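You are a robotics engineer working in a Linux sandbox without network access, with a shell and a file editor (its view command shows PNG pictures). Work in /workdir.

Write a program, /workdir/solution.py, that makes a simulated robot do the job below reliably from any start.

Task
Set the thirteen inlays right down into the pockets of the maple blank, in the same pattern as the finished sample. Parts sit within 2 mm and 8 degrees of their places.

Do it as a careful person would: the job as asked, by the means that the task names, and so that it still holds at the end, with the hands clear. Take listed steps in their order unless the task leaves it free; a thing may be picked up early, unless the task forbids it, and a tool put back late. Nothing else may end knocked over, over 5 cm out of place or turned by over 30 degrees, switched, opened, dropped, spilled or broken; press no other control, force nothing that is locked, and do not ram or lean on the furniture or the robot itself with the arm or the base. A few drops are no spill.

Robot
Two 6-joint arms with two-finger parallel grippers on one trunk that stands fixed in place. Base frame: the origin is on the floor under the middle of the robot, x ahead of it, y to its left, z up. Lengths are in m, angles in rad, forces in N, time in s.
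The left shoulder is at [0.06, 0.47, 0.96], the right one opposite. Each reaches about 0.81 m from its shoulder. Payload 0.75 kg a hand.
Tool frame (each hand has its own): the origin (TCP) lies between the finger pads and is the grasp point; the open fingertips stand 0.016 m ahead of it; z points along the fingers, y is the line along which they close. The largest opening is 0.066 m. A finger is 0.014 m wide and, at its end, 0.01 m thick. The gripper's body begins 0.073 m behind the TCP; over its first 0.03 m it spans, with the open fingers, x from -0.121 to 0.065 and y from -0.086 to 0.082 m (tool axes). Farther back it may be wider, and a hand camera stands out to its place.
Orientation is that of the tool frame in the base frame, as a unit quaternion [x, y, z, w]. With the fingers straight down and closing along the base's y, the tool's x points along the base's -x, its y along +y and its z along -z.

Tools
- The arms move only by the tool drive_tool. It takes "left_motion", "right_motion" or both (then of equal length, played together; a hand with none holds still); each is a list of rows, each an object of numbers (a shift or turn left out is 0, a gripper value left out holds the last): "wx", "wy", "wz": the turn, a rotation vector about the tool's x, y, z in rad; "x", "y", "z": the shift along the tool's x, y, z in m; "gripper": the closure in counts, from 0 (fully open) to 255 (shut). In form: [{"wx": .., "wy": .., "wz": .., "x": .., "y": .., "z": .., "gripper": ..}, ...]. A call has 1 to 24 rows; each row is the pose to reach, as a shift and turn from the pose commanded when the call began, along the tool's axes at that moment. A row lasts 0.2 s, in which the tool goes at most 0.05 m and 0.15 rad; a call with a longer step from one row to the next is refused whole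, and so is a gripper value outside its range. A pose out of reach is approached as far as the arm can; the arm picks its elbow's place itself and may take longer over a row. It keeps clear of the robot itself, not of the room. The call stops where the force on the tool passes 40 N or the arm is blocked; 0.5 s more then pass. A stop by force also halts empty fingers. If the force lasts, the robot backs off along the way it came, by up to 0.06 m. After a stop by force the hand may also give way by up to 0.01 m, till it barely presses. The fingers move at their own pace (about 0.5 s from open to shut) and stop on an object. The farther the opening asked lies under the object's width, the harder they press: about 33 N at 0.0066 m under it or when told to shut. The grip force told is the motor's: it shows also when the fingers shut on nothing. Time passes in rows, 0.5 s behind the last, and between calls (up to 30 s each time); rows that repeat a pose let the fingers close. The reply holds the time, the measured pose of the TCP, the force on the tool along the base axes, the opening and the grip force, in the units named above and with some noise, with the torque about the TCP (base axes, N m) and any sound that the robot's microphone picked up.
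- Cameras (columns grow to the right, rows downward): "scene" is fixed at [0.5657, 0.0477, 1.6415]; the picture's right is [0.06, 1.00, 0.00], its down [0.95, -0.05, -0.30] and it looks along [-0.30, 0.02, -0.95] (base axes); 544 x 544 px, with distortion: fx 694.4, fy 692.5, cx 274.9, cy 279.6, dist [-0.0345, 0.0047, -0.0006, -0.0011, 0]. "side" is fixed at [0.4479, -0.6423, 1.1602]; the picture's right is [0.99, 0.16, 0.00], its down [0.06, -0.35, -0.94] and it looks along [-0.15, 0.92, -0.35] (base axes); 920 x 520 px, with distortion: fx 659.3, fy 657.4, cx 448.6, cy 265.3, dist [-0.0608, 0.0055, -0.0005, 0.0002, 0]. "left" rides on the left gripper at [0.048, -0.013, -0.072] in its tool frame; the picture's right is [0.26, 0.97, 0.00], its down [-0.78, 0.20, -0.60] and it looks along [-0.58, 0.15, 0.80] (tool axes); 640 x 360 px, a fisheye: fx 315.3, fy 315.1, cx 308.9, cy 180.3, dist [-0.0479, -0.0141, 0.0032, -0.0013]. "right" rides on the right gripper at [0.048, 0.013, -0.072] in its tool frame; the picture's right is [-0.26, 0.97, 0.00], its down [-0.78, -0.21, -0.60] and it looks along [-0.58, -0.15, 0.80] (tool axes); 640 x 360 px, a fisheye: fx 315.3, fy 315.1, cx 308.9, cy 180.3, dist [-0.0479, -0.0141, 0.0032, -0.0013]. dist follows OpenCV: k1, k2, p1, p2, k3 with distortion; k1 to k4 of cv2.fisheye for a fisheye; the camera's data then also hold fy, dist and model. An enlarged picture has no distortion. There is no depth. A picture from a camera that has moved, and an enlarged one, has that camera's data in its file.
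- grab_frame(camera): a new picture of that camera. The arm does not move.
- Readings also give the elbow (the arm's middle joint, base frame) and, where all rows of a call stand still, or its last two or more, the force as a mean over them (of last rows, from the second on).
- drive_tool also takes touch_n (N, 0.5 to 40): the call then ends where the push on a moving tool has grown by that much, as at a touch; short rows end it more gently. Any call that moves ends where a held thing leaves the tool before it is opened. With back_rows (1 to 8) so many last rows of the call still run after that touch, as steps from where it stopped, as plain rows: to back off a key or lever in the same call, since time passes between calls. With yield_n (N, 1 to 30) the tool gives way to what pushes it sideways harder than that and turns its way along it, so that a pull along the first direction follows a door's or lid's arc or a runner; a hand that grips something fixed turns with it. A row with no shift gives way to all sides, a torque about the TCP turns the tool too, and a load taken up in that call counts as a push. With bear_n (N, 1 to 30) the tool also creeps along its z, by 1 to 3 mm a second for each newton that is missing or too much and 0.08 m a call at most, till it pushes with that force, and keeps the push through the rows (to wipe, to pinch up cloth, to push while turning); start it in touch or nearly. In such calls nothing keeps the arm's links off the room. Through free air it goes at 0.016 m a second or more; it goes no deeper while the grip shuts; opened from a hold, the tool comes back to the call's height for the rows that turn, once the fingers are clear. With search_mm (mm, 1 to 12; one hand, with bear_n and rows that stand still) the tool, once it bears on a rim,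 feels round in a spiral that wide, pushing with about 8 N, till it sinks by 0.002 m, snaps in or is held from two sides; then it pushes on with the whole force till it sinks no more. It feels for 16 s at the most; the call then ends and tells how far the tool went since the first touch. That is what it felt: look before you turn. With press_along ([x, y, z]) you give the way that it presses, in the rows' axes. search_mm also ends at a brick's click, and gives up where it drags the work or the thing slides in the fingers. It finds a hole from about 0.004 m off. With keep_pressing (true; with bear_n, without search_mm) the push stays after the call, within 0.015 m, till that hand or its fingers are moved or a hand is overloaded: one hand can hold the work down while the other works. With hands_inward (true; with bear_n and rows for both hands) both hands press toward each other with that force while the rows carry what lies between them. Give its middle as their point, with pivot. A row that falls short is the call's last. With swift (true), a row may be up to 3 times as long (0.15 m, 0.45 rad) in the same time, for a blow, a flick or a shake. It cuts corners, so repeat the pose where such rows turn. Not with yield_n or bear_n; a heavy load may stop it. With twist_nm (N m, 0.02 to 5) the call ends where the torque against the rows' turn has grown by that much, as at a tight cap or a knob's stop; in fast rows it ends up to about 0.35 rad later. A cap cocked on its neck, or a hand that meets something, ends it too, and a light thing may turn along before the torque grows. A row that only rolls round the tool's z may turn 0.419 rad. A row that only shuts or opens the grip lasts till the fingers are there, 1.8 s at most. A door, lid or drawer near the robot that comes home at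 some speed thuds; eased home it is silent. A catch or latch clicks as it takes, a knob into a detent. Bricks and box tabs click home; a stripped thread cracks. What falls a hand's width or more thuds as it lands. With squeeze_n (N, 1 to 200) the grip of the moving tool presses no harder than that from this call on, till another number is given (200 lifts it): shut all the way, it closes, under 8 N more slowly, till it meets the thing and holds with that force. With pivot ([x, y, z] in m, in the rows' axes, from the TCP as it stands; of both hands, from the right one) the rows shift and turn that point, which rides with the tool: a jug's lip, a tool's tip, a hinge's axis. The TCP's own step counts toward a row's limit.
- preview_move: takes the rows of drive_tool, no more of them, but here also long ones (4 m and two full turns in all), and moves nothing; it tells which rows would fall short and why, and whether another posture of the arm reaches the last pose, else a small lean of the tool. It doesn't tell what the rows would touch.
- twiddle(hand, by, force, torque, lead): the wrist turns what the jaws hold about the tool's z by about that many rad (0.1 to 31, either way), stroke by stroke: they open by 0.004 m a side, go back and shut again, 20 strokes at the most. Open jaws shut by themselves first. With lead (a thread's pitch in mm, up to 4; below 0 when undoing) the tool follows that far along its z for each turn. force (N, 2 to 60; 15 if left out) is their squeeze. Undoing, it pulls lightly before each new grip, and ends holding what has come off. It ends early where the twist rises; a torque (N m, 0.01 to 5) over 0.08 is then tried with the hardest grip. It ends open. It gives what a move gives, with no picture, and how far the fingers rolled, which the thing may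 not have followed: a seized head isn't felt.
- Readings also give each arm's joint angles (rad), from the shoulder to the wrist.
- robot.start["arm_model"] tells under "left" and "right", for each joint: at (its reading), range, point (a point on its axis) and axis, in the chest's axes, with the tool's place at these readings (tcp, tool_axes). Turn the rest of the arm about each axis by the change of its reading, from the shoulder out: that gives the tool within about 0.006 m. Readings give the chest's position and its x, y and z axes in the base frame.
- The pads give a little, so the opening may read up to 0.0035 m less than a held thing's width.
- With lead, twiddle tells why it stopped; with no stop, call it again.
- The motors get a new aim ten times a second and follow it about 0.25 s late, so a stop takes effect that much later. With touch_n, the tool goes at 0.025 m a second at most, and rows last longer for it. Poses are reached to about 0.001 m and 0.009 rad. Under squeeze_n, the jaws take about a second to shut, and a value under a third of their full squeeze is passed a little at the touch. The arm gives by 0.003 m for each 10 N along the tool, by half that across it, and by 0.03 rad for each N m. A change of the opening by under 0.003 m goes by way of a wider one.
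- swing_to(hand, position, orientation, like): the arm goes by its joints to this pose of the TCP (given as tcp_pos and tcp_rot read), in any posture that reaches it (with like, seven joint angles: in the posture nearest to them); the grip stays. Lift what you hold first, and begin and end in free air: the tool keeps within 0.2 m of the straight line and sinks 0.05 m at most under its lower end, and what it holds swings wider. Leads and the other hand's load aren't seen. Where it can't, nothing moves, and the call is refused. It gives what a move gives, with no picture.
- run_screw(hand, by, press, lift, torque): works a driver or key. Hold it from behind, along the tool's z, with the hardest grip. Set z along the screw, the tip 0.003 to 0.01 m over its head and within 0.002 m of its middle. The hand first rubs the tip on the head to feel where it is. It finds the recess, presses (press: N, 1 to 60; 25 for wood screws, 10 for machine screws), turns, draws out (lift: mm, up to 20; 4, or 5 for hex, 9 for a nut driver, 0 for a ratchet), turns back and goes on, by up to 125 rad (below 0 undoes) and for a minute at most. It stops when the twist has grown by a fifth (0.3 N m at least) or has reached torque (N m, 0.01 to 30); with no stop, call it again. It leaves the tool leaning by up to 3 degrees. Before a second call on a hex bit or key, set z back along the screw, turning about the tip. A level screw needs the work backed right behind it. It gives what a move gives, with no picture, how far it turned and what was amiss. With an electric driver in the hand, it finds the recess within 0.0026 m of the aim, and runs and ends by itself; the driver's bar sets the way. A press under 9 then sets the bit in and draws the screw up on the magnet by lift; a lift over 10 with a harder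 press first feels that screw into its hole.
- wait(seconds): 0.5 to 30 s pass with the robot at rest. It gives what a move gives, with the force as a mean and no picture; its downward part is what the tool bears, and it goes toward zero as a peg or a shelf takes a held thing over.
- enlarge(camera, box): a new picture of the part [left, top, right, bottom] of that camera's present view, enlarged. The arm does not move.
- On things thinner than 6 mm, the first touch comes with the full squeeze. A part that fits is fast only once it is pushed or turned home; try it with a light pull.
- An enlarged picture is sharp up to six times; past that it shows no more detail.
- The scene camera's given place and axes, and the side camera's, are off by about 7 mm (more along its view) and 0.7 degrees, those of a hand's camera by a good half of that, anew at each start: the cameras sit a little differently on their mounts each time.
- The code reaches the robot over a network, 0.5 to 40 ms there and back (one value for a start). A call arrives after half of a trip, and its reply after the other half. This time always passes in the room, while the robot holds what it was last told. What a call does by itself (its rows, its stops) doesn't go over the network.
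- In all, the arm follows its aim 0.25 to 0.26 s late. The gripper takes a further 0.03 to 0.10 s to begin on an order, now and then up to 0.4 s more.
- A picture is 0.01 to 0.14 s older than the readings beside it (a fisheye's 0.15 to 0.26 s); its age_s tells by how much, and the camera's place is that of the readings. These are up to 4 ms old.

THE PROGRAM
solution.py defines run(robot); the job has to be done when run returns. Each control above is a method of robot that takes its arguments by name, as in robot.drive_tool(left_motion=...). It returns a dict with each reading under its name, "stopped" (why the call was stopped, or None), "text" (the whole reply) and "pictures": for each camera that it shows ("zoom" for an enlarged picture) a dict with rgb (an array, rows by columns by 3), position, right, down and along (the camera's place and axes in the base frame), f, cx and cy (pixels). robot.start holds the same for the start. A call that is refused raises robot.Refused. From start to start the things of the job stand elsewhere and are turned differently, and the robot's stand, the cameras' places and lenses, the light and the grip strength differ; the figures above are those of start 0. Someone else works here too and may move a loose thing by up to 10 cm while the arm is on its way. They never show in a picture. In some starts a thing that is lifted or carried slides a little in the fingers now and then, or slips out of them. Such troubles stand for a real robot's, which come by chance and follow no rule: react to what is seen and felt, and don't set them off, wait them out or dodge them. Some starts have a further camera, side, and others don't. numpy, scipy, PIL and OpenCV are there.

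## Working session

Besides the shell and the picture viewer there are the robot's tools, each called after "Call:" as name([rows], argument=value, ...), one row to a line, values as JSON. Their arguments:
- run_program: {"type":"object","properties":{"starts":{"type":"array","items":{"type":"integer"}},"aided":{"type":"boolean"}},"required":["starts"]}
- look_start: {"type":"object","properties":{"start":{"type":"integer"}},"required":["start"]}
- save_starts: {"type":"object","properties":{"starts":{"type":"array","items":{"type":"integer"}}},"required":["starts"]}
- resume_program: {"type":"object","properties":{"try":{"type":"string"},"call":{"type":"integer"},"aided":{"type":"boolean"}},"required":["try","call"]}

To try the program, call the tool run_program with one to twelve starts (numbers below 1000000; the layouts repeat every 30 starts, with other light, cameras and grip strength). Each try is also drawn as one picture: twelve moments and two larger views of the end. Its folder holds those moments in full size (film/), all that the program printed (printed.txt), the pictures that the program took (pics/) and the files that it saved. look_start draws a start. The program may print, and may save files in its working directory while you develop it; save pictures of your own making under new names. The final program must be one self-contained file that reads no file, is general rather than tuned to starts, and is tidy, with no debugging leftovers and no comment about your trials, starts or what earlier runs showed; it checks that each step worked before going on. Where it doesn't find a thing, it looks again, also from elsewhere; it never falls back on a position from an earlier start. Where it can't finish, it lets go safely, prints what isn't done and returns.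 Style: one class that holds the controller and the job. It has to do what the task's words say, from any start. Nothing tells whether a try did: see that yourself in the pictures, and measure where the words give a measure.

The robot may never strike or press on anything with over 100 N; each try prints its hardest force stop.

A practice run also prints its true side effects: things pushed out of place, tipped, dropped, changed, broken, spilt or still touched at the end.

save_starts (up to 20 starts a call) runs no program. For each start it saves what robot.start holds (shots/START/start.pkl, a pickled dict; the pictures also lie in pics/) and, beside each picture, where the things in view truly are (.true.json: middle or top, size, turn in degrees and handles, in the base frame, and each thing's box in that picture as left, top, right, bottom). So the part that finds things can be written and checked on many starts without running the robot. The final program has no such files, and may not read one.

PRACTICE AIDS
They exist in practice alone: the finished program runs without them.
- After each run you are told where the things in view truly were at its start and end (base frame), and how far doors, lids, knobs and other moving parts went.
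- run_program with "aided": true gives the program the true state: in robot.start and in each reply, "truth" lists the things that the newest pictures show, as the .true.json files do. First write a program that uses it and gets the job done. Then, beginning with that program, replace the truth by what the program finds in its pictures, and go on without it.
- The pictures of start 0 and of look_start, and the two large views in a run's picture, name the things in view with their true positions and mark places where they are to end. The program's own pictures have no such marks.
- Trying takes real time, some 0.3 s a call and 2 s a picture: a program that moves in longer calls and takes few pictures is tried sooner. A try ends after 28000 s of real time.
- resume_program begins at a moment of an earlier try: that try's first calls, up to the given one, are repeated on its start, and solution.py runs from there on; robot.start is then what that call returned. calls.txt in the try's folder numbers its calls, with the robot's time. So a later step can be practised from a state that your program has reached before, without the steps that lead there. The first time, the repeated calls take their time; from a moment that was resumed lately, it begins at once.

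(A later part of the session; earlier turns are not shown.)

```bash
cd /workdir && sed -n 1,520p src/m_job.py
```

```text
# ---------------------------------------------------------------- the job

ZERO_SD = np.array([1.0, 0.3, 0.5, 2.2, 2.2, 2.0]) * DEG    # how far the joints' readings may be off
FLEX_SD = np.r_[np.full(3, 0.7 * MM), np.full(3, 0.4 * DEG)]  # what else is off, and changes with the posture
SQUEEZE, PAD_GIVE = 25, 1.1 * MM
SHORT = 1.3 * MM
MOST_FAILURES, MOST_SEARCHES, MOST_MISHAPS = 7, 5, 40
HOME, PROUD, OUT = range(3)
HEADINGS, LEANS = (grid.ravel() for grid in np.meshgrid(np.arange(-8, 9) * 15 * DEG, np.arange(-2, 9) * 7 * DEG))


class Mishap(Exception):
    """A step did not work out."""


class InlaySetter:
    """Controls both arms and sets the inlays.

    A Kalman filter holds the errors of both arms (joint zeros and flex) and the place of the blank; each picture
    of the blank from a hand's camera improves them.
    """

    def __init__(self, robot):
        self.robot = robot
        self.arms = {side: Record(side=side, zeros=slice(12 * k, 12 * k + 6), flex=slice(12 * k + 6, 12 * k + 12),
                                  joints=None, command=None, direction=np.zeros(6), doubt=5.0, parked=False, held=None,
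                                  mount=CAMERA_MOUNTS[side], lens=robot.start['pictures'][side])
                     for k, side in enumerate(SIDES)}
        self.state = np.zeros(27)
        self.variance = np.diag(np.r_[ZERO_SD, FLEX_SD, ZERO_SD, FLEX_SD, 0, 0, 0] ** 2)
        self.bench = self.board = self.sample = self.scene_fix = None
        self.colours, self.earlier = [None] * len(POCKETS), []
        self.loose, self.phantoms, self.done, self.reviewed = [], [], set(), set()
        self.failures, self.searches, self.troubled = np.zeros(len(POCKETS)), 0, False
        self.take_readings(robot.start)

    # ------------------------------------------------------------ where things are

    def call(self, control, **arguments):
        try:
            return getattr(self.robot, control)(**arguments)
        except self.robot.Refused as refusal:
            raise Mishap(f'{control} was refused: {refusal}') from refusal

    def take_readings(self, reply):
        for side, arm in self.arms.items():
            joints = np.array(reply[side + '_joint angles'])[[0, 1, 3, 4, 5, 6]] * JOINT_SIGNS[side]
            if arm.joints is not None:
                kept = np.exp(-np.abs(joints - arm.joints).max() / 0.3)
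                self.state[arm.flex] *= kept
                self.variance[arm.flex] *= kept
                self.variance[:, arm.flex] *= kept
                self.variance[arm.flex, arm.flex] += np.diag(FLEX_SD ** 2) * (1 - kept ** 2)
            arm.joints, arm.opening = joints, reply[side + '_opening']

    def hand(self, arm):
        """Where the hand truly is, as far as that is known."""
        return moved(hand_at(arm.side, arm.joints + self.state[arm.zeros]), self.state[arm.flex])

    def posture(self, arm, hand):
        """The joint readings at which the hand truly has this pose."""
        return joints_for(arm.side, moved(hand, -self.state[arm.flex])) - self.state[arm.zeros]

    def effort(self, arm, hands):
        return strain(joints_for(arm.side, hands) - self.state[arm.zeros])

    @property
    def blank(self):
        return shift(self.state[24:26], BLANK_HEIGHT) @ about('z', self.state[26])

    def doubt_blank(self, place_sd, turn_sd):
        self.variance[24:, 24:] += np.diag([place_sd, place_sd, turn_sd]) ** 2

    def assume_blank(self, at):
        self.state[24:] = twist(at)[[0, 1, 5]]
        self.doubt_blank(15 * MM, 1.5 * DEG)

    def seat(self, pocket):
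        return self.blank @ SEATS[pocket]

    def room(self, without=None, filled=None):
        """Height maps of all that the hand has to keep clear of: first the robot's stand, then what is on the bench."""
        things = [box(rectangle(0.1, 0.7), shift(0.1, 0, 0), 0.845)]
        if self.bench is None:
            return height_maps(things + [box(rectangle(0.4, 0.6), shift(0.6, 0, 0), 0.85)])
        things += [box(rectangle(0.2, 0.15), self.bench @ shift(0, 0.41, 0), 0.8),
                   box(rectangle(0.03, 0.15), self.bench @ shift(0.045, 0.4, 0), 0.85),
                   box(rectangle(0.1, 0.3), self.bench @ shift(0.29, 0.3, 0), 0.95),
                   box(rectangle(27 * MM, 186 * MM), self.blank, TABLE + 10 * MM),
                   carry(self.blank, BLANK_BODY.corners)]
        if self.sample is not None:
            things.append(carry(self.sample, SAMPLE_BODY.corners))
        if self.board is not None:
            things.append(box(BOARD_OUTLINE, self.board, BOARD_HEIGHT - 1 * MM))
        things += [carry(self.seat(k), SOLIDS[POCKETS[k][0]].corners) for k in (self.done if filled is None else filled)]
        things += [carry(inlay.pose, SOLIDS[inlay.shape].corners) for inlay in self.loose if inlay is not without]
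        return height_maps(things)

    def floor_at(self, place):
        """The height of what a loose inlay at this place lies on."""
        if (np.abs(carry(inverse(self.blank), place)[:2]) < [20 * MM, 186 * MM]).all():
            return BLANK_HEIGHT
        if self.board is not None and (np.abs(carry(inverse(self.board), place)[:2]) < BOARD_OUTLINE.max(0)).all():
            return BOARD_HEIGHT
        return TABLE

    # ------------------------------------------------------------ moving

    def send(self, arm, commands, opening=None, **options):
        """Drives the arm through joint commands, in as many rows and calls as that needs."""
        rows = [arm.command]
        for command in commands:
            step = gap(hand_at(arm.side, rows[-1]) @ TCP, hand_at(arm.side, command) @ TCP)
            count = 1 + int(max(np.linalg.norm(step[:3]) / 0.04, np.linalg.norm(step[3:]) / 0.125))
            rows += list(np.linspace(rows[-1], command, count + 1)[1:])
        grip = {} if opening is None else {'gripper': float(np.clip(255 * (1 - opening / WIDEST), 0, 255))}
        for first in range(1, len(rows), 24):
            batch, origin = rows[first:first + 24], inverse(hand_at(arm.side, arm.command) @ TCP)
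            motion = [dict(zip(('x', 'y', 'z', 'wx', 'wy', 'wz'),
                               twist(origin @ hand_at(arm.side, row) @ TCP).tolist()), **grip) for row in batch]
            reply = self.call('drive_tool', **{arm.side + '_motion': motion}, **options)
            self.take_readings(reply)
            arm.command = batch[-1]
            if reply['stopped']:
                arm.command, arm.doubt = arm.joints, 5.0
                raise Mishap(f"the {arm.side} arm stopped: {reply['stopped']}")

    def follow(self, arm, path, free=True, **options):
        """Leads the joints along a path, commanding them ahead by their sag and friction.

        Rows are relative, so what the joints miss in free air is put down to the command that the next rows start from.
        """
        commands, last = [], arm.joints
        arm.doubt += 0.1 + 8 * np.abs(path[-1] - last).max()
        for joints in path:
            arm.direction = np.where(np.abs(joints - last) > 0.0007, np.sign(joints - last), arm.direction)
            commands.append(joints - SAG + arm.direction * STICTION)
            last = joints
        self.send(arm, commands, **options)
        if free:
            arm.doubt /= 1 + arm.doubt
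            arm.command = arm.command + arm.doubt * (arm.joints - last)

    def line(self, arm, end, step=8 * MM):
        start = self.hand(arm)
        span = gap(start, end)
        count = 1 + int(max(np.linalg.norm(span[:3]) / step, np.linalg.norm(span[3:]) / (6 * step)))
        return [self.posture(arm, between(start, end, (k + 1) / count)) for k in range(count)]

    def run_up(self, arm, hand):
        """Postures that bring each joint to this pose from the same side every time, as on the way down."""
        joints, above = self.posture(arm, hand), self.posture(arm, backed_off(hand, 3 * MM))
        behind = above - 0.003 * np.sign(joints - above + 0.0003)
        return [behind, behind, behind, joints, joints]

    def settle(self, arm, hand, across, height=np.inf):
        """Brings the hand to a pose nearby, several times if need be, till it is within these bounds of it."""
        for _ in range(5):
            miss = gap(hand, self.hand(arm))
            if np.linalg.norm(miss[:2]) < across and abs(miss[2]) < min(height, 2 * across) and np.abs(miss[3:]).max() < 1.2 * DEG:
                break
            self.follow(arm, self.line(arm, backed_off(hand, 3 * MM))[:-1] + self.run_up(arm, hand))

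    def withdraw(self, arm, distance, **options):
        self.follow(arm, self.line(arm, backed_off(self.hand(arm), distance), 4 * MM), **options)

    def travel(self, arm, hand, **options):
        """Takes the hand to a pose, in a bow over whatever lies between; the other arm makes way first."""
        for other in self.arms.values():
            if other is not arm:
                self.park(other)
        arm.parked = False
        start, end = arm.joints, self.posture(arm, hand)
        a, b = hand_at(arm.side, start)[:3, 3], hand_at(arm.side, end)[:3, 3]
        count = 1 + int(max(np.linalg.norm(b - a) / 0.035, np.abs(end - start)[3:].sum() / 0.16))
        top, maps = max(a[2], b[2], 0.83 * (count > 3)), self.room()
        points = hand_points(max(arm.opening, options.get('opening') or 0))
        if arm.held:
            points = np.vstack([points, carry(arm.held.at, SOLIDS[arm.held.shape].corners)])
        for _ in range(3):
            path = [joints_to(arm.side, start + (end - start) * share, np.r_[(a + (b - a) * share)[:2], top])
                    for share in np.arange(count + 1) / count]
            hands = np.array([hand_at(arm.side, joints + self.state[arm.zeros]) for joints in path])
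            lack = intrusion(maps, hands, points).max() + (28 * MM if count > 3 else 8 * MM)
            if lack < 1 * MM:
                break
            top += lack
        self.follow(arm, path[:1] + path + self.run_up(arm, hand), **options)

    def park(self, arm):
        """Takes the arm up and back, out of the other arm's way and out of the scene camera's view."""
        if arm.parked:
            return
        hand = self.hand(arm)
        if hand[2, 3] < 0.9:
            self.follow(arm, [joints_to(arm.side, arm.joints, np.r_[hand[:2, 3], 0.93])] * 2)
        joints = joints_for(arm.side, leaning([0.25, 0.85 * SHOULDERS[arm.side][1], 1.0], 0, 0))
        tool = hand_at(arm.side, joints) @ TCP
        self.take_readings(self.call('swing_to', hand=arm.side, position=tool[:3, 3].tolist(),
                                     orientation=Rotation.from_matrix(tool[:3, :3]).as_quat().tolist(),
                                     like=np.insert(joints * JOINT_SIGNS[arm.side], 2, 0).tolist()))
        arm.command, arm.direction, arm.doubt, arm.parked = joints, np.zeros(6), 5.0, True

    def park_both(self):
        for arm in self.arms.values():
            self.park(arm)

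    def set_fingers(self, arm, opening, **options):
        self.send(arm, [arm.command], opening=opening, **options)

    def widest_opening(self, maps, hand, width, choices):
        """The widest of these openings beyond the width that brings the fingers no nearer to anything."""
        depths = [max(intrusion(maps, hand[None], hand_points(width + extra))[1, 0], 0) for extra in choices]
        return width + max(extra for extra, depth in zip(choices, depths) if depth < depths[0] + 0.5 * MM)

    # ------------------------------------------------------------ looking

    def look(self, arm, target, width):
        """An enlarged picture, by the hand's camera, of about this width round a point."""
        hand, lens = self.hand(arm), arm.lens
        seen = carry(inverse(hand @ arm.mount), target)
        angle = np.arctan2(np.hypot(*seen[:2]), seen[2])
        middle = [lens['cx'], lens['cy']] + lens['f'] * angle * (1 + lens['dist'][0] * angle ** 2) * unit(seen[:2])
        size = np.array(lens['rgb'].shape[1::-1])
        half = int(np.clip(lens['f'] * np.arctan2(width / 2, np.linalg.norm(seen)), 54, size.min() / 2))
        middle = np.clip(middle, half, size - half).astype(int)
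        reply = self.call('enlarge', camera=arm.side, box=np.r_[middle - half, middle + half].tolist())
        picture = as_picture(reply['pictures']['zoom'])
        picture.at = hand @ arm.mount
        block(picture, fingers(hand, arm.held.width + 0.2 * MM if arm.held else arm.opening))
        return picture

    def view(self, target, distance, width, arms=None, heading=None, lean=10 * DEG):
        """Takes a hand's camera to where it sees a point past the fingers, and returns the arm and the picture."""
        maps, options = self.room(), []
        for arm in arms or self.arms.values():
            ahead = shift(-arm.mount[:3, 3] - distance * unit([-0.3, -arm.mount[1, 3] / 0.1, 1]))
            hands = np.array([leaning(target, *angles) @ ahead for angles in zip(HEADINGS, LEANS)])
            costs = self.effort(arm, hands) + 2 * (LEANS - lean) ** 2 + 0.2 * arm.parked
            costs += 0.05 * HEADINGS ** 2 if heading is None else 0.5 * (1 - np.cos(HEADINGS - heading))
            depths = intrusion(maps, hands, hand_points(40 * MM))[-1]
            costs += np.where(depths < -10 * MM, 0, np.inf)
            options.append((costs.min(), arm, hands[costs.argmin()]))
        cost, arm, hand = min(options, key=lambda option: option[0])
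        if np.isinf(cost):
            if distance > 0.3:
                raise Mishap('no hand can look there')
            return self.view(target, distance + 0.025, width, arms, heading, lean)
        self.travel(arm, hand, opening=None if arm.held else 40 * MM)
        return arm, self.look(arm, target, width)

    def overview(self):
        """A picture of the bench by the scene camera, put together from enlargements."""
        self.park_both()
        whole, side, shots = as_picture(self.robot.start['pictures']['scene']), 190, []
        region = pixels(whole, box(rectangle(0.21, 0.28), self.bench @ shift(-0.01, 0, 0), TABLE)).astype(np.float32)
        size = np.array(whole.rgb.shape[1::-1])
        low, high = np.clip(region.min(0), 0, size - side), np.clip(region.max(0), side, size) - side
        counts = 1 + np.ceil(np.maximum(high - low, 0) / (side - 6)).astype(int)
        for corner in itertools.product(*(np.linspace(*ends).astype(int) for ends in zip(low, high, counts))):
            tile = (rectangle(side / 2, side / 2) + corner + side / 2).astype(np.float32)
            if cv2.intersectConvexConvex(region, tile)[0] > 0:
                reply = self.call('enlarge', camera='scene', box=np.r_[corner, np.add(corner, side)].tolist())
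                shots.append(reply['pictures']['zoom'])
        picture = stitched(shots)
        if self.scene_fix is None:
            score, at = match_row(picture, contrast(picture, 25), self.blank, (0.03, 0.03), np.arange(-8, 9) * 0.3 * DEG)
            self.scene_fix = self.blank @ inverse(at) if score > 0.4 else None
        if self.scene_fix is not None:
            picture.at = self.scene_fix @ picture.at
            self.find_sample(picture)
            self.follow_blank(picture)
        self.find_board(picture)
        return picture

    def follow_blank(self, picture):
        """Notices in an overview whether the blank has been moved, and where to."""
        free = picture.free
        block(picture, [] if self.sample is None else [(SAMPLE_BODY, self.sample)])
        image, picture.free, picture.bodies = contrast(picture, 25), free, []
        here = match_row(picture, image, self.blank, (4 * MM, 4 * MM), np.arange(-2, 3) * 0.5 * DEG)
        anywhere = match_row(picture, image, self.bench, (0.16, 0.16), np.arange(-45, 46) * DEG)
        if anywhere[0] > max(0.35, here[0] + 0.08):
            self.assume_blank(anywhere[1])

    def sweep(self, targets):
        """Pictures of the bench: first by the scene camera, then by the hands, from over each of these points."""
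        yield self.overview()
        for target in targets():
            yield self.view(target, 0.22, 0.3)[1]

    def find_own_fingertips(self, arm):
        """Measures where the hand's camera sits, from the outline of the open fingers."""
        given, edges = inverse(CAMERA_MOUNTS[arm.side]), finger_edges(arm.opening)
        picture = self.look(arm, carry(self.hand(arm), [0, 0, -0.01]), 0.12)
        guess = slide(picture, [shift(0, 0, z * MM) @ given for z in (0, -4, 4, -8, 8)], lambda _: edges, 14 * MM,
                      0.6 * MM)
        fit = fit_pose(picture, guess, lambda _: edges, spread(8 * MM, 0.1 * DEG), [2 * MM, 1 * MM, 0.5 * MM], given)
        if fit.support > 0.6:
            arm.mount = inverse(fit.at)
        return fit.support > 0.6

    def fit_blank(self, arm, picture, pocket, reach=4 * MM, guess=None):
        """Fits the blank round a pocket and learns from that; returns whether it was found."""
        near = shift(POCKETS[pocket][1][:3, 3])
        expected = inverse(picture.at) @ self.blank @ near
        start = expected if guess is None else inverse(picture.at) @ guess @ near
        eye = carry(near, inverse(start)[:3, 3])
        parts = [BLANK_EDGES, some(BASE_EDGES, ~hidden(BASE_EDGES.points, eye, [(BLANK_BODY, pose())], 0.7 * MM))]
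        for k, (shape, _) in enumerate(POCKETS):
            edges = placed(visible_edges(SOLIDS[shape], carry(inverse(SEATS[k]), eye)), SEATS[k])
            edges.blur += 0.15 * MM
            parts.append(some(edges, edges.points[:, 2] > 0.5 * MM) if k in self.done else POCKET_EDGES[k])
        model = joined(parts)
        model = some(model, ~hidden(model.points, eye, [(SOLIDS[POCKETS[k][0]], SEATS[k]) for k in self.done], -0.4 * MM))
        model = placed(model, inverse(near))
        bodies = [(solid, inverse(picture.at) @ at) for solid, at in picture.bodies]

        def edges_for(at):
            return some(model, ~hidden(carry(at, model.points), np.zeros(3), bodies, 0.7 * MM))

        def fitted(share):
            first = slide(picture, [shift(unit(start[:3, 3]) * reach * share) @ start], edges_for, reach, 0.6 * MM)
            return fit_pose(picture, first, edges_for, spread(reach, 6 * reach),
                            [0.6 * reach, 2 * MM, 1 * MM, 0.5 * MM], start)

        fit = fitted(0)
        if fit.count < 200 or fit.support < 0.8:
            fit = max([fit, *map(fitted, (-0.5, 0.5, -1, 1))], key=lambda other: other.evidence)
        if fit.support < 0.5 or fit.count < 12:
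            return False
        self.learn(arm, self.blank @ near, twist(inverse(expected) @ fit.at), fit.information)
        picture.at = self.hand(arm) @ arm.mount
        picture.bodies = [(solid, picture.at @ at) for solid, at in bodies]
        return True

    def learn(self, arm, spot, surprise, information):
        """Updates the filter: a spot of the blank was seen off its expected pose by surprise, in its own axes."""
        hand, joint_rates = chain(arm.side, arm.joints + self.state[arm.zeros])
        lever, rates = np.eye(6), np.zeros((6, 27))
        lever[:3, 3:] = np.cross(np.eye(3), spot[:3, 3] - hand[:3, 3]).T
        rates[:, arm.zeros], rates[:, arm.flex] = -lever @ joint_rates, -lever
        rates[:, 24:] = np.c_[np.eye(6)[:, :2], np.r_[np.cross(UP, spot[:3, 3] - self.blank[:3, 3]), UP]]
        rates = np.kron(np.eye(2), spot[:3, :3].T) @ rates
        noise = np.linalg.inv(information + spread(0.05, 0.5)) + np.linalg.inv(spread(0.25 * MM, 0.2 * DEG))
        if surprise @ np.linalg.solve(rates @ self.variance @ rates.T + noise, surprise) > 25:
            self.doubt_blank(np.linalg.norm(surprise[:2]), abs(surprise[5]))
        gain = self.variance @ rates.T @ np.linalg.inv(rates @ self.variance @ rates.T + noise)
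        self.state += gain @ surprise
        self.variance -= gain @ rates @ self.variance

    def sight_blank(self, arm, pocket, search, turn_range):
        """Looks for the blank from well above a pocket, and learns from it; returns whether it was found."""
        _, picture = self.view(carry(self.blank, POCKETS[pocket][1][:3, 3]), 0.2, 0.3, [arm], heading=0)
        score, at = match_row(picture, contrast(picture, 25), self.blank, (search, search),
                              np.arange(-turn_range, turn_range, 0.7 * DEG))
        return score > 0.2 and self.fit_blank(arm, picture, pocket, 8 * MM, at)

    def find_blank(self):
        """Finds the blank anywhere on the bench, by the fixed cameras or else by the hands."""
        self.park_both()
        middle, turns = shift(0.55, 0, BLANK_HEIGHT), np.arange(-30, 31) * DEG
        for camera in ('scene', 'side', 'left', 'right'):
            if camera in SIDES:
                picture = self.view(carry(middle, [0, 0.2 * SHOULDERS[camera][1], 0]), 0.3, 0.6, [self.arms[camera]])[1]
            elif camera in self.robot.start['pictures']:
                picture = as_picture(self.call('grab_frame', camera=camera)['pictures'][camera])
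            else:
                continue
            size = 11 * MM * picture.f / np.linalg.norm(picture.at[:3, 3] - middle[:3, 3])
            score, at = match_row(picture, contrast(picture, size), middle, (0.2, 0.25), turns)
            if score > 0.45:
                self.bench = at if self.bench is None else self.bench
                return self.assume_blank(at)
        raise Mishap('the blank is not in sight')

    def calibrate(self, arm):
        """Measures the arm's errors on the blank, from afar and then closely in several postures."""
        outer = len(POCKETS) - 2 if arm.side == 'left' else 1
        inner, inward = (outer + 6) // 2, -np.sign(SHOULDERS[arm.side][1])
        for place in ([0.4, -0.14 * inward, 0.93], [0.45, -0.1 * inward, 0.9], [0.36, -0.2 * inward, 0.96]):
            self.travel(arm, leaning(place, 0, 0.3), opening=WIDEST)
            if self.find_own_fingertips(arm):
                break
        if not any(self.sight_blank(arm, pocket, 0.05, 8 * DEG) for pocket in (inner, outer, 6)):
            raise Mishap(f'the {arm.side} hand does not see the blank')
        for pocket, heading, lean in ((inner, 0.7, 0.2), (outer, 1.7, 0), (outer, -0.6, 0.1), (inner, 0.4, 0.7)):
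            _, picture = self.view(carry(self.blank, POCKETS[pocket][1][:3, 3]), 0.135, 0.13, [arm], heading * inward, lean)
            self.fit_blank(arm, picture, pocket, 12 * MM)

    def find_sample(self, picture):
        """Finds the sample as a row of coloured patches behind the blank; returns whether the picture shows it."""
        image = (1 - 2 * np.max([paint(picture, colour, 0.8) for colour in COLOURS], 0)) * picture.free
        places = [] if self.sample is None else [(self.sample, (0.015, 0.015), np.arange(-3, 4))]
        places.append((shift(0.11, 0, SAMPLE_HEIGHT - BLANK_HEIGHT) @ self.blank, (0.065, 0.12), np.arange(-25, 26)))
        for frame, search, turns in places:
            score, at = match_row(picture, image, frame, search, turns * DEG)
            if score > 0.25:
                self.sample = at
                return True
        return False

    def read_sample(self, picture):
        """Reads the colours of those inlays of the sample that the picture shows."""
        if not self.find_sample(picture):
            return
        tints = [paint(picture, colour, 0.8) for colour in COLOURS]
        for k, (_, pocket) in enumerate(POCKETS):
            spots = pixels(picture, carry(self.sample @ pocket, np.c_[ring(1.5 * MM, 8), np.zeros(8)]))
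            if inside(picture, spots).all() and sample(picture.free.astype(np.float32), spots).min() > 0.9:
                shares = np.array([sample(tint, spots).mean() for tint in tints])
                if shares.max() > 0.7 and shares.sum() - shares.max() < 0.3:
                    self.colours[k] = COLOURS[shares.argmax()]

    def learn_pattern(self):
        def targets():
            for k in (3, 9, 1, 11, 6, 0, 12, 4, 8):
                if None in self.colours[max(k - 2, 0):k + 3]:
                    guess = shift(0.11, 0, 0.02) @ self.blank if self.sample is None else self.sample
                    yield carry(guess, POCKETS[k][1][:3, 3])

        pictures = []
        for picture in self.sweep(targets):
            self.read_sample(picture)
            pictures.append(picture)
            if None not in self.colours:
                return pictures[0]
        raise Mishap('the pattern of the sample cannot be read')

    def kind(self, pocket):
        return self.colours[pocket], POCKETS[pocket][0]

    def find_board(self, picture):
        """Finds the felt board as the place where its outline holds the most white."""
        lab, frame = picture.lab, shift(-0.1, 0, BOARD_HEIGHT - BLANK_HEIGHT) @ self.bench
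        white = ((np.hypot(lab[..., 1], lab[..., 2]) < 14) & (lab[..., 0] > 0.75 * np.percentile(lab[..., 0], 97)))
        template = np.pad(np.ones((38, 177), np.float32), 4, constant_values=-2)
        score, at = match_row(picture, white.astype(np.float32), frame, (0.12, 0.12), np.arange(-30, 31) * DEG,
                              template=template)
        if score > 0.4:
            self.board = at

    def ground(self, picture, pixel):
        """Where the middle of a loose inlay seen at this pixel would be (None if none can be there), and whether
        it is even there."""
        def over(frame, height, half):
            return (np.abs(carry(inverse(frame), on_plane(picture, pixel, height))[:2]) < half).all()

        if self.sample is not None and any(over(self.sample, SAMPLE_HEIGHT - k * 10 * MM, (0.022, 0.17)) for k in range(4)):
            return None, False
        if over(self.blank, BLANK_HEIGHT + THICKNESS / 2, (21 * MM, 160 * MM)):
            place = on_plane(picture, pixel, BLANK_HEIGHT + THICKNESS / 2)
            taken = any(np.linalg.norm(place - self.seat(k)[:3, 3]) < 12 * MM for k in self.done)
            return None if taken else place, False
        if any(over(self.blank, height, (half * MM, 187 * MM)) for height, half in ((0.788, 19), (0.77, 19), (0.748, 27))):
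            return None, False
        place = on_plane(picture, pixel, BOARD_HEIGHT + THICKNESS / 2)
        if self.floor_at(place) != BOARD_HEIGHT:
            place = on_plane(picture, pixel, TABLE + THICKNESS / 2)
        even = all(self.floor_at(place + np.r_[step, 0]) == self.floor_at(place) for step in ring(19 * MM, 12))
        x, y, _ = carry(inverse(self.bench), place)
        return place if -0.203 < x < 0.2 and -0.27 < y < 0.26 else None, even and self.board is not None

    def rest_on_floor(self, inlay, eye):
        """Slides a found inlay along the line of sight till it touches what it lies on."""
        solid, ray = SOLIDS[inlay.shape], inlay.pose[:3, 3] - eye
        corners = carry(inlay.pose, solid.corners)
        floor = self.floor_at(inlay.pose[:3, 3] if inlay.resting else corners[corners[:, 2].argmin()])
        if not inlay.resting:
            floor = TABLE if floor == BOARD_HEIGHT else floor - 2 * MM * (floor == BLANK_HEIGHT)
        inlay.pose = shift(ray * (floor - lowest(inlay.shape, inlay.pose)) / ray[2]) @ inlay.pose
        height_sd, tilt_sd = (0.7 * MM, 0.5 * DEG) if inlay.resting else (2 * MM, 5 * DEG)
        inlay.variance = in_frame(scatter([3 * MM, 3 * MM, height_sd], [tilt_sd, tilt_sd, 4 * DEG]), inlay.pose[:3, :3])

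    def note_inlays(self, picture, near=None, radius=np.inf):
        """Finds the loose inlays in a picture, or those near a point, and brings the list of them up to date."""
        def ground(pixel):
            place, even = self.ground(picture, pixel)
            far = place is not None and near is not None and np.linalg.norm((place - near)[:2]) > radius
            return None if far else place, even

        found = find_inlays(picture, sorted({self.kind(k) for k in range(len(POCKETS))}), ground)
        for inlay in found:
            self.rest_on_floor(inlay, picture.at[:3, 3])
        found = [inlay for inlay in found if not any(alike(inlay, phantom) for phantom in self.phantoms)]
        self.loose = found + [old for old in self.loose if all(apart(old, new) > 12 * MM for new in found)]
        return found

    def forget(self, inlay):
        self.loose = [other for other in self.loose if other is not inlay]

    def candidates(self, kind):
        """The likeliest loose inlays of a kind and the empty pockets for them, both from right to left."""
        pockets = [k for k in range(len(POCKETS)) if k not in self.done and self.kind(k) == kind]
        inlays = sorted((inlay for inlay in self.loose if kind_of(inlay) == kind), key=lambda inlay: -inlay.support)
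        return sorted(inlays[:len(pockets)], key=lambda inlay: inlay.pose[1, 3]), pockets

    def lacking(self):
        """The kinds of which fewer loose inlays are known than there are empty pockets."""
        lists = {kind: self.candidates(kind) for kind in map(self.kind, self.open_pockets())}
        return {kind for kind, (inlays, pockets) in lists.items() if len(inlays) < len(pockets)}

    def survey(self, overview):
        """Lists the loose inlays anew; where the overview shows too few, those seen before are kept in mind."""
        former, self.loose = self.loose, []
        self.note_inlays(overview)
        lacking = self.lacking()
        for old in former:
            if kind_of(old) in lacking and not any(alike(old, new) for new in self.loose):
                old.support = 0.4
                self.loose.append(old)

    def search(self):
        """Looks the bench over with the hands, from another side each time, till no inlay is lacking."""
        self.searches += 1
        if self.searches % 2 == 0:
            self.phantoms = []
        swing = (0, 1.2, -1.2, 0.6)[self.searches % 4]
        for y, xs in ((0.15, (-0.15, -0.04, 0.06)), (0, (0.06, -0.04, -0.15)), (-0.15, (-0.15, -0.04, 0.06))):
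            for x in xs:
```

```bash
cd /workdir && sed -n 520,1000p src/m_job.py
```

```text
            for x in xs:
                if self.lacking():
                    target = carry(self.bench, [x, y, TABLE - BLANK_HEIGHT])
                    self.note_inlays(self.view(target, 0.22, 0.3, heading=swing - 5 * y, lean=0)[1])

    # ------------------------------------------------------------ planning

    def rate(self, maps, arm, hands, widths, extra, ceilings=np.inf):
        """A cost for each hand pose, with the fingers opening by extra from a width; infinite from its ceiling on."""
        tilts, eye = slant(hands), hands[:, 2, :3] @ unit(arm.mount[:3, 3])
        costs = 0.7 * tilts ** 2 + 3 * hands[:, 2, 1] ** 2 + 2 * np.maximum(0.6 - eye, 0) ** 2
        costs[(tilts > 64 * DEG) | (costs >= ceilings)] = np.inf
        if np.isfinite(costs).any():
            costs[np.isfinite(costs)] += self.effort(arm, hands[np.isfinite(costs)])
        costs[costs >= ceilings] = np.inf
        for width in np.unique(widths[np.isfinite(costs)]):
            chosen = np.flatnonzero(np.isfinite(costs) & (widths == width))
            for part in np.array_split(chosen, 1 + len(chosen) // 200):
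                costs[part] += crowding(maps, hands[part], width, width + extra)
        return costs

    def deliveries(self, maps, arm, shape, grasps, goals, known=None):
        """For each grasp, the cheapest way to one of the goals, or the known one: its cost and the inlay's pose."""
        count = len(grasps.hands)
        best = known or Record(costs=np.full(count, np.inf), poses=np.zeros((count, 4, 4)), goals=np.full(count, None))
        spins, ks = (grid.ravel() for grid in np.meshgrid(range(len(SYMMETRIES[shape])), range(count), indexing='ij'))
        for goal in sorted((goal for goal in goals if np.isfinite(goal.cost)), key=lambda goal: goal.cost):
            upright = goal.at @ SYMMETRIES[shape][spins]
            for tip in goal.tips:
                poses = tipped(shape, upright, (upright @ grasps.hands[ks])[:, :3, 1], tip) if tip else upright
                toll = goal.cost + 4 * tip ** 2
                costs = toll + self.rate(maps, arm, shift(0, 0, 1 * MM) @ poses @ grasps.hands[ks], grasps.widths[ks],
                                         2.5 * MM, best.costs[ks] - toll)
                rows = costs.reshape(-1, count).argmin(0) * count + np.arange(count)
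                better = costs[rows] < best.costs
                best.costs[better], best.poses[better], best.goals[better] = costs[rows][better], poses[rows][better], goal
        return best

    def best_pick(self, maps, shape, at, onward):
        """The cheapest way to take up an inlay that lies so, given each arm's deliveries."""
        grasps, best = GRASPS[shape], Record(cost=np.inf)
        for side, ways in onward.items():
            arm, tolls = self.arms[side], ways.costs + grasps.costs + 0.1 * self.arms[side].parked
            spins, ks = (grid.ravel() for grid in np.meshgrid(range(len(SYMMETRIES[shape])), np.flatnonzero(tolls < best.cost)))
            for roll in np.array([0, 12, -12, 22, -22]) * DEG if len(ks) else ():
                hands, extra = at @ SYMMETRIES[shape][spins] @ grasps.hands[ks] @ about('x', roll), 18 * roll ** 2
                costs = tolls[ks] + extra + self.rate(maps, arm, hands, grasps.widths[ks], 8 * MM, best.cost - tolls[ks] - extra)
                row = costs.argmin()
                if costs[row] < best.cost:
                    k = ks[row]
                    best = Record(cost=costs[row], arm=arm, hand=hands[row], spin=SYMMETRIES[shape][spins[row]],
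                                  grasp=grasps.hands[k], width=grasps.widths[k], goal=ways.goals[k], end=ways.poses[k].copy())
        return best

    def resting_places(self, maps, shape, lying=None):
        """Goals where an inlay can be set down with room round it: flat, or lying as in that pose."""
        x, y = np.meshgrid(np.arange(-0.17, -0.05, 0.005), np.arange(-0.2, 0.2, 0.005))
        places = carry(self.bench, np.c_[x.ravel(), y.ravel(), np.zeros(x.size)])
        cells = tuple(np.round((places[:, :2] - MAP_CORNER) / MM).astype(int).T)
        board, table = (ndimage.distance_transform_edt(np.abs(maps[0] - level) < 0.1 * MM)[cells] * MM
                        for level in (BOARD_HEIGHT - 1 * MM, TABLE))
        merits = np.minimum(np.maximum(board, table), 30 * MM) - 6 * MM * (table > 0) - 0.06 * np.abs(places[:, 1])
        spots = []
        for k in np.argsort(-merits)[:400]:
            if len(spots) < 3 and all(np.linalg.norm((places[k] - spot)[:2]) > 0.05 for spot in spots):
                spots.append(places[k])
        if lying is None:
            most = min(TOPPLING[shape] - 14 * DEG, 28 * DEG)
            attitude, yaws, tips = pose(), np.arange(0, 360 / len(SPINS[shape]), 20), most * np.array([0, 0.5, -0.5, 1, -1])
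        else:
            attitude, yaws, tips = pose(lying[:3, :3]), np.arange(0, 360, 30), [0]
        return [Record(at=laid(shape, shift(spot) @ about('z', yaw * DEG) @ attitude, self.floor_at(spot)), tips=tips,
                       cost=0.0, pocket=None) for spot in spots for yaw in yaws]

    def seat_goals(self, pocket):
        """Goals in a pocket: upright or, at a cost, a little tilted, which lets the arm reach farther."""
        shape, entries = POCKETS[pocket][0], [(pose(), 0.0)]
        for axis, sign in ((0, 1), (0, -1), (1, -1)):
            entries += [(turn(SEATS[pocket][axis, :3] * sign * tilt), 0.8 + 40 * tilt ** 2)
                        for tilt in np.array([5, 9, 12, 16]) * DEG
                        if OUTLINES[shape][:, 1 - axis].max() * np.sin(tilt) < 2.4 * MM]
        return [Record(at=laid(shape, self.seat(pocket) @ shift(-5 * MM * UP) @ entry @ shift(5 * MM * UP),
                               BLANK_HEIGHT - POCKET_DEPTH), tips=[0], cost=cost, pocket=pocket) for entry, cost in entries]

    def plan(self, inlay, pocket):
        """How to take an inlay up, and where to: to its pocket, or first to a place where it can be taken anew."""
        shape, maps, goals, onward = inlay.shape, self.room(inlay), self.seat_goals(pocket), {}
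        on_side = inlay.resting and abs(inlay.pose[2, 2]) < 0.5
        for enough, lying in ((2.5, None), (7 if on_side else np.inf, inlay.pose), (np.inf, None)):
            onward = {side: self.deliveries(maps, arm, shape, GRASPS[shape], goals, onward.get(side))
                      for side, arm in self.arms.items()}
            best = self.best_pick(maps, shape, inlay.pose, onward)
            if best.cost <= enough:
                return best
            goals = self.resting_places(maps, shape, lying)
            for goal in goals:
                goal.cost = 1.2 + self.best_pick(maps, shape, goal.at, onward).cost

    def order_pockets(self):
        """Settles which of each two neighbouring pockets is filled first, so that the fingers have the most room."""
        def cost(pocket, filled):
            shape, maps = POCKETS[pocket][0], self.room(filled=filled)
            return min(50, *((self.deliveries(maps, arm, shape, GRASPS[shape], self.seat_goals(pocket)).costs
                              + GRASPS[shape].costs).min() for arm in self.arms.values()))

        orders = {True: (0.0, [])}
        for pocket in range(len(POCKETS)):
            options = {later: [(total + cost(pocket, filled), earlier + [filled])
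                               for first, (total, earlier) in orders.items()
                               for filled in [[pocket - 1] * (not first) + [pocket + 1] * later]]
                       for later in (False, True)[:len(POCKETS) - pocket]}
            orders = {later: min(ways) for later, ways in options.items()}
        self.earlier = orders[False][1]

    def next_task(self):
        """A pocket whose turn it is, an inlay for it and a plan; awkward inlays wait till there is more room."""
        pockets, best = self.open_pockets(), Record(cost=np.inf)
        tolls = {k: self.failures[k] + 10 * len(set(self.earlier[k]) & set(pockets)) for k in pockets}
        for pocket in sorted(pockets, key=tolls.get):
            inlays, alternatives = self.candidates(self.kind(pocket))
            if len(inlays) == len(alternatives) and self.failures[pocket] < 2:
                inlays = [inlays[alternatives.index(pocket)]]
            for inlay in inlays if best.cost > tolls[pocket] + 4 else ():
                plan = self.plan(inlay, pocket)
                if plan.cost + tolls[pocket] < best.cost:
                    best = Record(cost=plan.cost + tolls[pocket], pocket=pocket, inlay=inlay, plan=plan)
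        return best if np.isfinite(best.cost) else None

    def open_pockets(self):
        return [k for k in range(len(POCKETS)) if k not in self.done and self.failures[k] < MOST_FAILURES]

    # ------------------------------------------------------------ handling an inlay

    def inspect(self, inlay, plan, attempt):
        """Looks closely at a loose inlay, from several sides till two sightings agree, and returns it as found anew."""
        heading, sightings = np.arctan2(-plan.hand[1, 0], -plan.hand[0, 0]), [inlay]
        for count, swing in enumerate(np.roll([0, 0.8, -0.8, 1.5, -1.5], -int(attempt))[:4]):
            place = sightings[-1].pose[:3, 3]
            _, picture = self.view(place, 0.135, 0.1, [plan.arm], heading + swing)
            found = [other for other in self.note_inlays(picture, place, 0.035) if kind_of(other) == kind_of(inlay)]
            if found:
                sightings.append(min(found, key=lambda other: apart(other, inlay) - 0.05 * other.support))
                if any(unlike(inlay.shape, old.pose, sightings[-1].pose) < 12 * DEG for old in sightings[:-1]):
                    sightings[1:] = sightings[-1:]
                    break
            elif count and len(sightings) == 1:
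                self.phantoms.append(inlay)
                self.forget(inlay)
                raise Mishap(f'the {name(inlay)} is not where it was seen')
        best = max(sightings[1:], key=lambda other: other.merit / other.count)
        self.loose = [best] + [other for other in self.loose if other is not inlay and apart(other, best) > 12 * MM]
        return best

    def track(self, arm, inlay, reach):
        """Looks at the inlay that the hand is about to take, and corrects its pose."""
        picture = self.look(arm, inlay.pose[:3, 3], 0.06)
        slack = in_frame(scatter([0.4 * reach, 0.4 * reach, 0], [0, 0, 1.5 * DEG]), inlay.pose[:3, :3])
        fit = refit_inlay(picture, inlay, inlay.pose, inlay.variance + slack, reach)
        if fit.support < 0.5:
            raise Mishap(f'the {name(inlay)} is not under the hand')
        inlay.pose, inlay.variance = fit.pose, fit.variance

    def pick(self, inlay, plan):
        """Comes down over an inlay by sight, grips it and lifts it."""
        arm, relative = plan.arm, inverse(inlay.pose) @ plan.hand
        opening = self.widest_opening(self.room(inlay), plan.hand, plan.width, np.array([8, 11, 14]) * MM)
        self.travel(arm, backed_off(plan.hand, 16 * MM), opening=opening)
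        self.track(arm, inlay, 6 * MM)
        self.settle(arm, backed_off(inlay.pose @ relative, 9 * MM), 2 * MM)
        for _ in range(3):
            self.settle(arm, inlay.pose @ relative, 1.6 * MM, 0.8 * MM)
            self.track(arm, inlay, 3 * MM)
            miss = gap(inlay.pose @ relative, self.hand(arm))
            if np.linalg.norm(miss[:2]) < 2.2 * MM and abs(miss[2]) < 1.2 * MM:
                break
        self.set_fingers(arm, 0, squeeze_n=SQUEEZE)
        if abs(arm.opening + PAD_GIVE - plan.width) > 2.2 * MM:
            self.set_fingers(arm, max(opening, arm.opening + 6 * MM))
            raise Mishap(f'the fingers did not close on the {name(inlay)} as they should')
        in_pads = twist(inverse(self.hand(arm)) @ inlay.pose @ plan.spin @ plan.grasp) * [1, 0, 1, 0, 1, 0]
        at = untwist(in_pads) @ inverse(plan.grasp)
        arm.held = Record(colour=inlay.colour, shape=inlay.shape, width=plan.width, at=at, gripped=at,
                          first=at)
        self.forget(inlay)
        self.withdraw(arm, 12 * MM)

    def refit_held(self, arm, picture):
        """Measures how the inlay sits in the fingers, where it may have slid or turned; returns whether it is seen."""
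        held, hand = arm.held, self.hand(arm)
        variance = in_frame(scatter([1 * MM, 0.2 * MM, 1 * MM], [0.7 * DEG, 1.5 * DEG, 1.5 * DEG]), held.gripped[:3, :3])

        def worth(fit):
            return fit.merit - 0.9 * fit.count * np.linalg.norm(gap(hand @ held.gripped, fit.pose)[3:])

        fit = refit_inlay(picture, held, hand @ held.gripped, variance, 0)
        if fit.support < 0.7 or np.linalg.norm(gap(hand @ held.gripped, fit.pose)[:3]) > 1.2 * MM:
            sight = unit((held.at[:3, 3] - arm.mount[:3, 3]) * [1, 0, 1])
            guesses = [hand @ moved(held.gripped, np.r_[sight * ahead * MM, 0, angle * DEG, 0])
                       for ahead in (0, 4, -4) for angle in (0, 10, -10, 22, -22)]
            slid = max((refit_inlay(picture, held, guess, 9 * variance, 7 * MM) for guess in guesses),
                       key=worth)
            if worth(slid) > worth(fit) + 0.1 * fit.count and slid.support > 0.6:
                fit, held.gripped = slid, inverse(hand) @ slid.pose
        if fit.support > 0.45:
            held.at = inverse(hand) @ fit.pose
        return fit.support > 0.45

    def best_delivery(self, arm, goals):
        """The cheapest way to bring the inlay, as it sits in the fingers now, to one of the goals."""
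        held = arm.held
        grasp = Record(hands=inverse(held.at)[None], widths=np.array([held.width]))
        ways = self.deliveries(self.room(), arm, held.shape, grasp, goals)
        return Record(cost=ways.costs[0], end=ways.poses[0], goal=ways.goals[0])

    def let_go(self, arm):
        """Opens the fingers as far as there is room, and lifts the hand off."""
        width, arm.held = max(arm.held.width, arm.opening), None
        self.set_fingers(arm, self.widest_opening(self.room(), self.hand(arm), width, np.array([3, 5, 8, 12]) * MM))
        self.withdraw(arm, 14 * MM)

    def set_down(self, arm, end=None):
        """Sets the held inlay down in that pose, or else wherever that is easy."""
        held = arm.held
        if end is None:
            way = self.best_delivery(arm, self.resting_places(self.room(), held.shape))
            end = way.end
            if np.isinf(way.cost):
                spot = self.resting_places(self.room(), held.shape)[0].at[:3, 3]
                end = leaning(spot, -np.arctan2(SHOULDERS[arm.side][1], spot[0]), 0.3) @ held.at
                end = laid(held.shape, end, self.floor_at(spot) + 3 * MM)
        floor, hand = lowest(held.shape, end), end @ inverse(held.at)
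        self.travel(arm, shift(0, 0, 18 * MM) @ hand)
        self.refit_held(arm, self.look(arm, carry(self.hand(arm), held.at[:3, 3]), 0.06))
        hand = laid(held.shape, hand @ held.at, floor) @ inverse(held.at)
        self.settle(arm, shift(0, 0, 4 * MM) @ hand, 2 * MM)
        self.follow(arm, self.line(arm, shift(0, 0, -1 * MM) @ hand, 2 * MM), free=False)
        self.let_go(arm)
        self.loose.append(Record(colour=held.colour, shape=held.shape, pose=end, support=1.0, resting=False))
        return self.loose[-1]

    def off_seat(self, arm, pocket):
        """How far the held inlay's lower face is from the pocket's floor."""
        return foot(self.hand(arm) @ arm.held.at) - foot(self.seat(pocket))

    def sight_pocket(self, arm, pocket, reach, clear=True):
        """Measures the blank and, if it is clear of that, the held inlay; returns how far it is from its seat."""
        held = arm.held
        picture = self.look(arm, carry(self.hand(arm), held.at[:3, 3]) - self.off_seat(arm, pocket) / 2, 0.125)
        if clear and not self.refit_held(arm, picture):
            raise Mishap(f'the {name(held)} is not seen in the fingers')
        block(picture, [(SOLIDS[held.shape], self.hand(arm) @ held.at)])
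        self.require_blank(arm, picture, pocket, reach)
        return self.off_seat(arm, pocket)

    def require_blank(self, arm, picture, pocket, reach):
        if not any(self.fit_blank(arm, picture, pocket, span) for span in (reach, 3 * reach)):
            raise Mishap('the blank is not where it was')

    def hover(self, arm, pocket):
        """Holds the inlay just over its pocket, and returns the hand's pose with the inlay seated.

        The inlay starts a little short, because the soft arm slides outward once it bears on the rim.
        """
        held = arm.held
        self.sight_pocket(arm, pocket, 5 * MM)
        way = self.best_delivery(arm, self.seat_goals(pocket))
        if way.cost > 12 or np.linalg.norm(gap(held.first, held.at)[3:]) > 14 * DEG:
            raise Mishap(f'the {name(held)} sits badly in the fingers')
        if np.linalg.norm(gap(self.hand(arm) @ held.at, way.end)[3:]) > 0.3:
            self.travel(arm, shift(0, 0, POCKET_DEPTH + 14 * MM) @ way.end @ inverse(held.at))
        entry = inverse(self.blank) @ way.end
        start = shift((POCKET_DEPTH + 3 * MM) * UP - SHORT * outward(arm.side, way.end))
        for _ in range(3):
            self.settle(arm, start @ self.blank @ entry @ inverse(held.at), 1.0 * MM, 1.5 * MM)
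            self.sight_pocket(arm, pocket, 3 * MM)
            if np.linalg.norm(gap(self.hand(arm) @ held.at, start @ self.blank @ entry)[:2]) < 1.5 * MM:
                break
        return self.blank @ entry @ inverse(held.at)

    def work_in(self, arm, seated, sway):
        """Lowers the held inlay onto its pocket while the waist sways it and the wrist twists it; then eases off."""
        away = outward(arm.side, seated)
        radius, path = (seated[:3, 3] - SHOULDERS[arm.side]) @ away, []
        for k, height in enumerate(np.r_[6.5, 5, np.linspace(4, 0.5, 16), 0, -1, -2, -2] * MM):
            joints = self.posture(arm, shift(height * UP - SHORT * np.clip((14 - k) / 10, 0, 1) * away) @ seated)
            size = np.clip(min(k - 1, 20 - k) / 2, 0, 1)
            joints[0] += size * sway / radius * np.sin(k * np.pi / 3)
            joints[5] += size * 3 * DEG * (1 if k % 4 < 2 else -1)
            path.append(joints)
        self.follow(arm, path, free=False)
        self.send(arm, [self.posture(arm, shift(0, 0, -2 * MM) @ self.hand(arm)) - SAG] * 2)
        arm.direction = np.zeros(6)
        self.doubt_blank(1 * MM, 0.3 * DEG)

    def insert(self, arm, pocket, end):
        """Brings the held inlay into its pocket and lets it go there."""
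        held = arm.held
        self.travel(arm, shift(0, 0, POCKET_DEPTH + 14 * MM) @ end @ inverse(held.at))
        for attempt, sway in enumerate(np.array([1.8, 1.8, 2.5, 1.2, 2.5, 3.2]) * MM):
            self.work_in(arm, self.hover(arm, pocket), sway)
            off = self.sight_pocket(arm, pocket, 4 * MM, clear=False)
            aside = np.linalg.norm(off[:2])
            if off[2] < 3 * MM and aside < 2.5 * MM or attempt and off[2] < 4 * MM and aside < 1 * MM:
                return self.let_go(arm)
            self.withdraw(arm, 14 * MM)
        raise Mishap(f'the {name(held)} does not go into its pocket')

    # ------------------------------------------------------------ checking the work

    def judge(self, picture, pocket):
        """How the right inlay sits in a pocket, by a picture in which the blank has been fitted."""
        seat, (colour, shape), bodies = self.seat(pocket), self.kind(pocket), picture.bodies
        picture.bodies = [(solid, at) for solid, at in bodies if np.linalg.norm(at[:3, 3] - seat[:3, 3]) > 5 * MM]
        picture.bodies += [(SOLIDS[POCKETS[k][0]], self.seat(k)) for k in self.done - {pocket}]
        variance = scatter([0.5 * MM, 0.5 * MM, 3 * MM], [5 * DEG, 5 * DEG, 2 * DEG])
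        fit = refit_inlay(picture, Record(colour=colour, shape=shape), seat, variance, 3 * MM, BLANK_HEIGHT + 1 * MM)
        picture.bodies, off = bodies, gap(seat, fit.pose)
        if fit.support < 0.5 or fit.coloured < 0.5 or np.linalg.norm(off[:2]) > 2.5 * MM:
            return OUT
        flush = off[2] < 1.5 * MM and np.linalg.norm(off[:2]) < 1 * MM and np.linalg.norm(off[3:]) < 5 * DEG
        return HOME if flush else PROUD

    def check(self, pockets, arm=None, heading=None):
        """Looks at neighbouring pockets, from where that arm is or else from this heading, and judges each."""
        middle = pockets[len(pockets) // 2]
        if arm:
            self.withdraw(arm, 12 * MM, opening=40 * MM)
            picture = self.look(arm, self.seat(middle)[:3, 3], 0.11)
        else:
            arm, picture = self.view(self.seat(middle)[:3, 3], 0.135, 0.12, heading=heading, lean=25 * DEG)
        block(picture, [(SOLIDS[POCKETS[k][0]], self.seat(k)) for k in pockets if k not in self.done])
        self.require_blank(arm, picture, middle, 4 * MM)
        return [self.judge(picture, k) for k in pockets]

    def press_home(self, pocket):
        """Presses on an inlay that stands proud of its pocket, with the shut fingertips; returns the arm."""
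        top = carry(self.seat(pocket), THICKNESS / 2 * UP)
        hands = np.array([leaning(top, heading, lean) @ shift(-PAD_HALF_WIDTH * np.sign(lean), 0, 0)
                          for heading, lean in zip(HEADINGS, LEANS)])
        maps = self.room(filled=[])
        costs = {side: self.rate(maps, arm, hands, np.zeros(len(hands)), 0) + 0.2 * arm.parked + 0.1 * HEADINGS ** 2
                 for side, arm in self.arms.items()}
        arm = self.arms[min(costs, key=lambda side: costs[side].min())]
        if np.isinf(costs[arm.side].min()):
            raise Mishap('no hand can press there')
        relative = inverse(self.blank) @ hands[costs[arm.side].argmin()]
        self.travel(arm, shift(0, 0, 16 * MM) @ self.blank @ relative, opening=0, squeeze_n=SQUEEZE)
        self.fit_blank(arm, self.look(arm, top, 0.14), pocket, 5 * MM)
        hand = shift(-SHORT * outward(arm.side, self.seat(pocket))) @ self.blank @ relative
        self.settle(arm, shift(0, 0, 8 * MM) @ hand, 1.5 * MM)
        path = [self.posture(arm, shift(0, 0, height * MM) @ hand) for height in np.r_[6:-5:-0.8, -5, -5]]
        for k, joints in enumerate(path[4:-2]):
            joints[5] += 2 * DEG * (1 if k % 4 < 2 else -1)
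        self.follow(arm, path, free=False)
        self.doubt_blank(1 * MM, 0.3 * DEG)
        self.withdraw(arm, 14 * MM)
        return arm

    def confirm(self, pocket, verdict):
        """Looks again and presses, as need be, till an inlay is right down; otherwise it counts as loose again."""
        self.done.discard(pocket)
        for heading in (0, 0.7, -0.7):
            if verdict == PROUD:
                verdict, = self.check([pocket], self.press_home(pocket))
            if verdict != HOME:
                verdict, = self.check([pocket], heading=heading)
            if verdict == HOME:
                return self.done.add(pocket)
            if verdict == OUT and heading:
                break
        colour, shape = self.kind(pocket)
        self.loose.append(Record(colour=colour, shape=shape, pose=shift(0, 0, 3 * MM) @ self.seat(pocket), support=0.4,
                                 resting=False))
        raise Mishap(f'the {colour} {shape} does not sit in its pocket')

    def review(self):
        """Looks over all the inlays that have been set, and sees to those that are no longer right down."""
        for group in ((0, 1, 2), (3, 4, 5), (6,), (7, 8, 9), (10, 11, 12)):
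            pockets = [k for k in group if k in self.done and k not in self.reviewed]
            for pocket, verdict in zip(pockets, self.check(pockets, heading=0) if pockets else ()):
                if verdict != HOME:
                    self.failures[pocket] += 1
                    self.confirm(pocket, verdict)
                self.reviewed.add(pocket)

    # ------------------------------------------------------------ the whole job

    def fill(self, pocket, inlay, plan):
        """Takes an inlay to its pocket, by way of a resting place where it has to be gripped anew."""
        for _ in range(4):
            inlay = self.inspect(inlay, plan, self.failures[pocket])
            plan = self.plan(inlay, pocket)
            if np.isinf(plan.cost):
                raise Mishap(f'the {name(inlay)} cannot be reached')
            self.pick(inlay, plan)
            if plan.goal.pocket is not None:
                self.reviewed.clear()
                self.insert(plan.arm, pocket, plan.end)
                return self.confirm(pocket, *self.check([pocket], plan.arm))
            inlay = self.set_down(plan.arm, plan.end)
        raise Mishap(f'the {name(inlay)} cannot be turned the right way')

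    def free_hands(self):
        """Lifts the hands clear, and sets down what they still hold."""
        for arm in self.arms.values():
            if arm.held and arm.opening < 3 * MM:
                arm.held = None
            if not arm.parked and arm.command is not None:
                self.withdraw(arm, 20 * MM)
            if arm.held:
                self.set_down(arm)

    def prepare(self):
        """Finds the blank, measures the arms against it, and reads the pattern."""
        self.find_blank()
        for arm in self.arms.values():
            self.calibrate(arm)
        if np.linalg.norm(gap(self.bench, self.blank)[:2]) < 25 * MM:
            self.bench = self.blank
        overview = self.learn_pattern()
        self.order_pockets()
        self.survey(overview)

    def advance(self):
        """Does the next step of the job; returns whether there was one."""
        if self.troubled:
            self.free_hands()
            if self.earlier:
                self.survey(self.overview())
            self.troubled = False
        if not self.earlier:
            self.prepare()
        if self.lacking() and not self.searches:
            self.search()
        task = self.next_task()
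        if task:
            self.failures[task.pocket] += 1
            self.fill(task.pocket, task.inlay, task.plan)
            self.failures[task.pocket] -= 1
        elif self.open_pockets() and self.searches < MOST_SEARCHES:
            self.search()
        elif self.done - self.reviewed:
            self.review()
        else:
            return False
        return True

    def note(self, trouble):
        print(f'Looking again: {trouble}.')

    def run(self):
        mishaps = 0
        while mishaps < (MOST_MISHAPS if self.earlier else 4):
            try:
                if not self.advance():
                    break
            except Mishap as trouble:
                self.note(trouble)
                mishaps, self.troubled = mishaps + 1, True
        self.leave()

    def leave(self):
        """Takes the hands away and tells how far the job has got."""
        for step in (self.free_hands, self.free_hands, self.park_both):
            try:
                step()
            except Mishap as trouble:
                self.note(trouble)
        missing = [f'{self.colours[k] or "the"} {POCKETS[k][0]} (pocket {k + 1} from the right)'
                   for k in range(len(POCKETS)) if k not in self.done]
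        print('Not set: ' + ', '.join(missing) if missing else 'All thirteen inlays are set.')


def run(robot):
    InlaySetter(robot).run()
```

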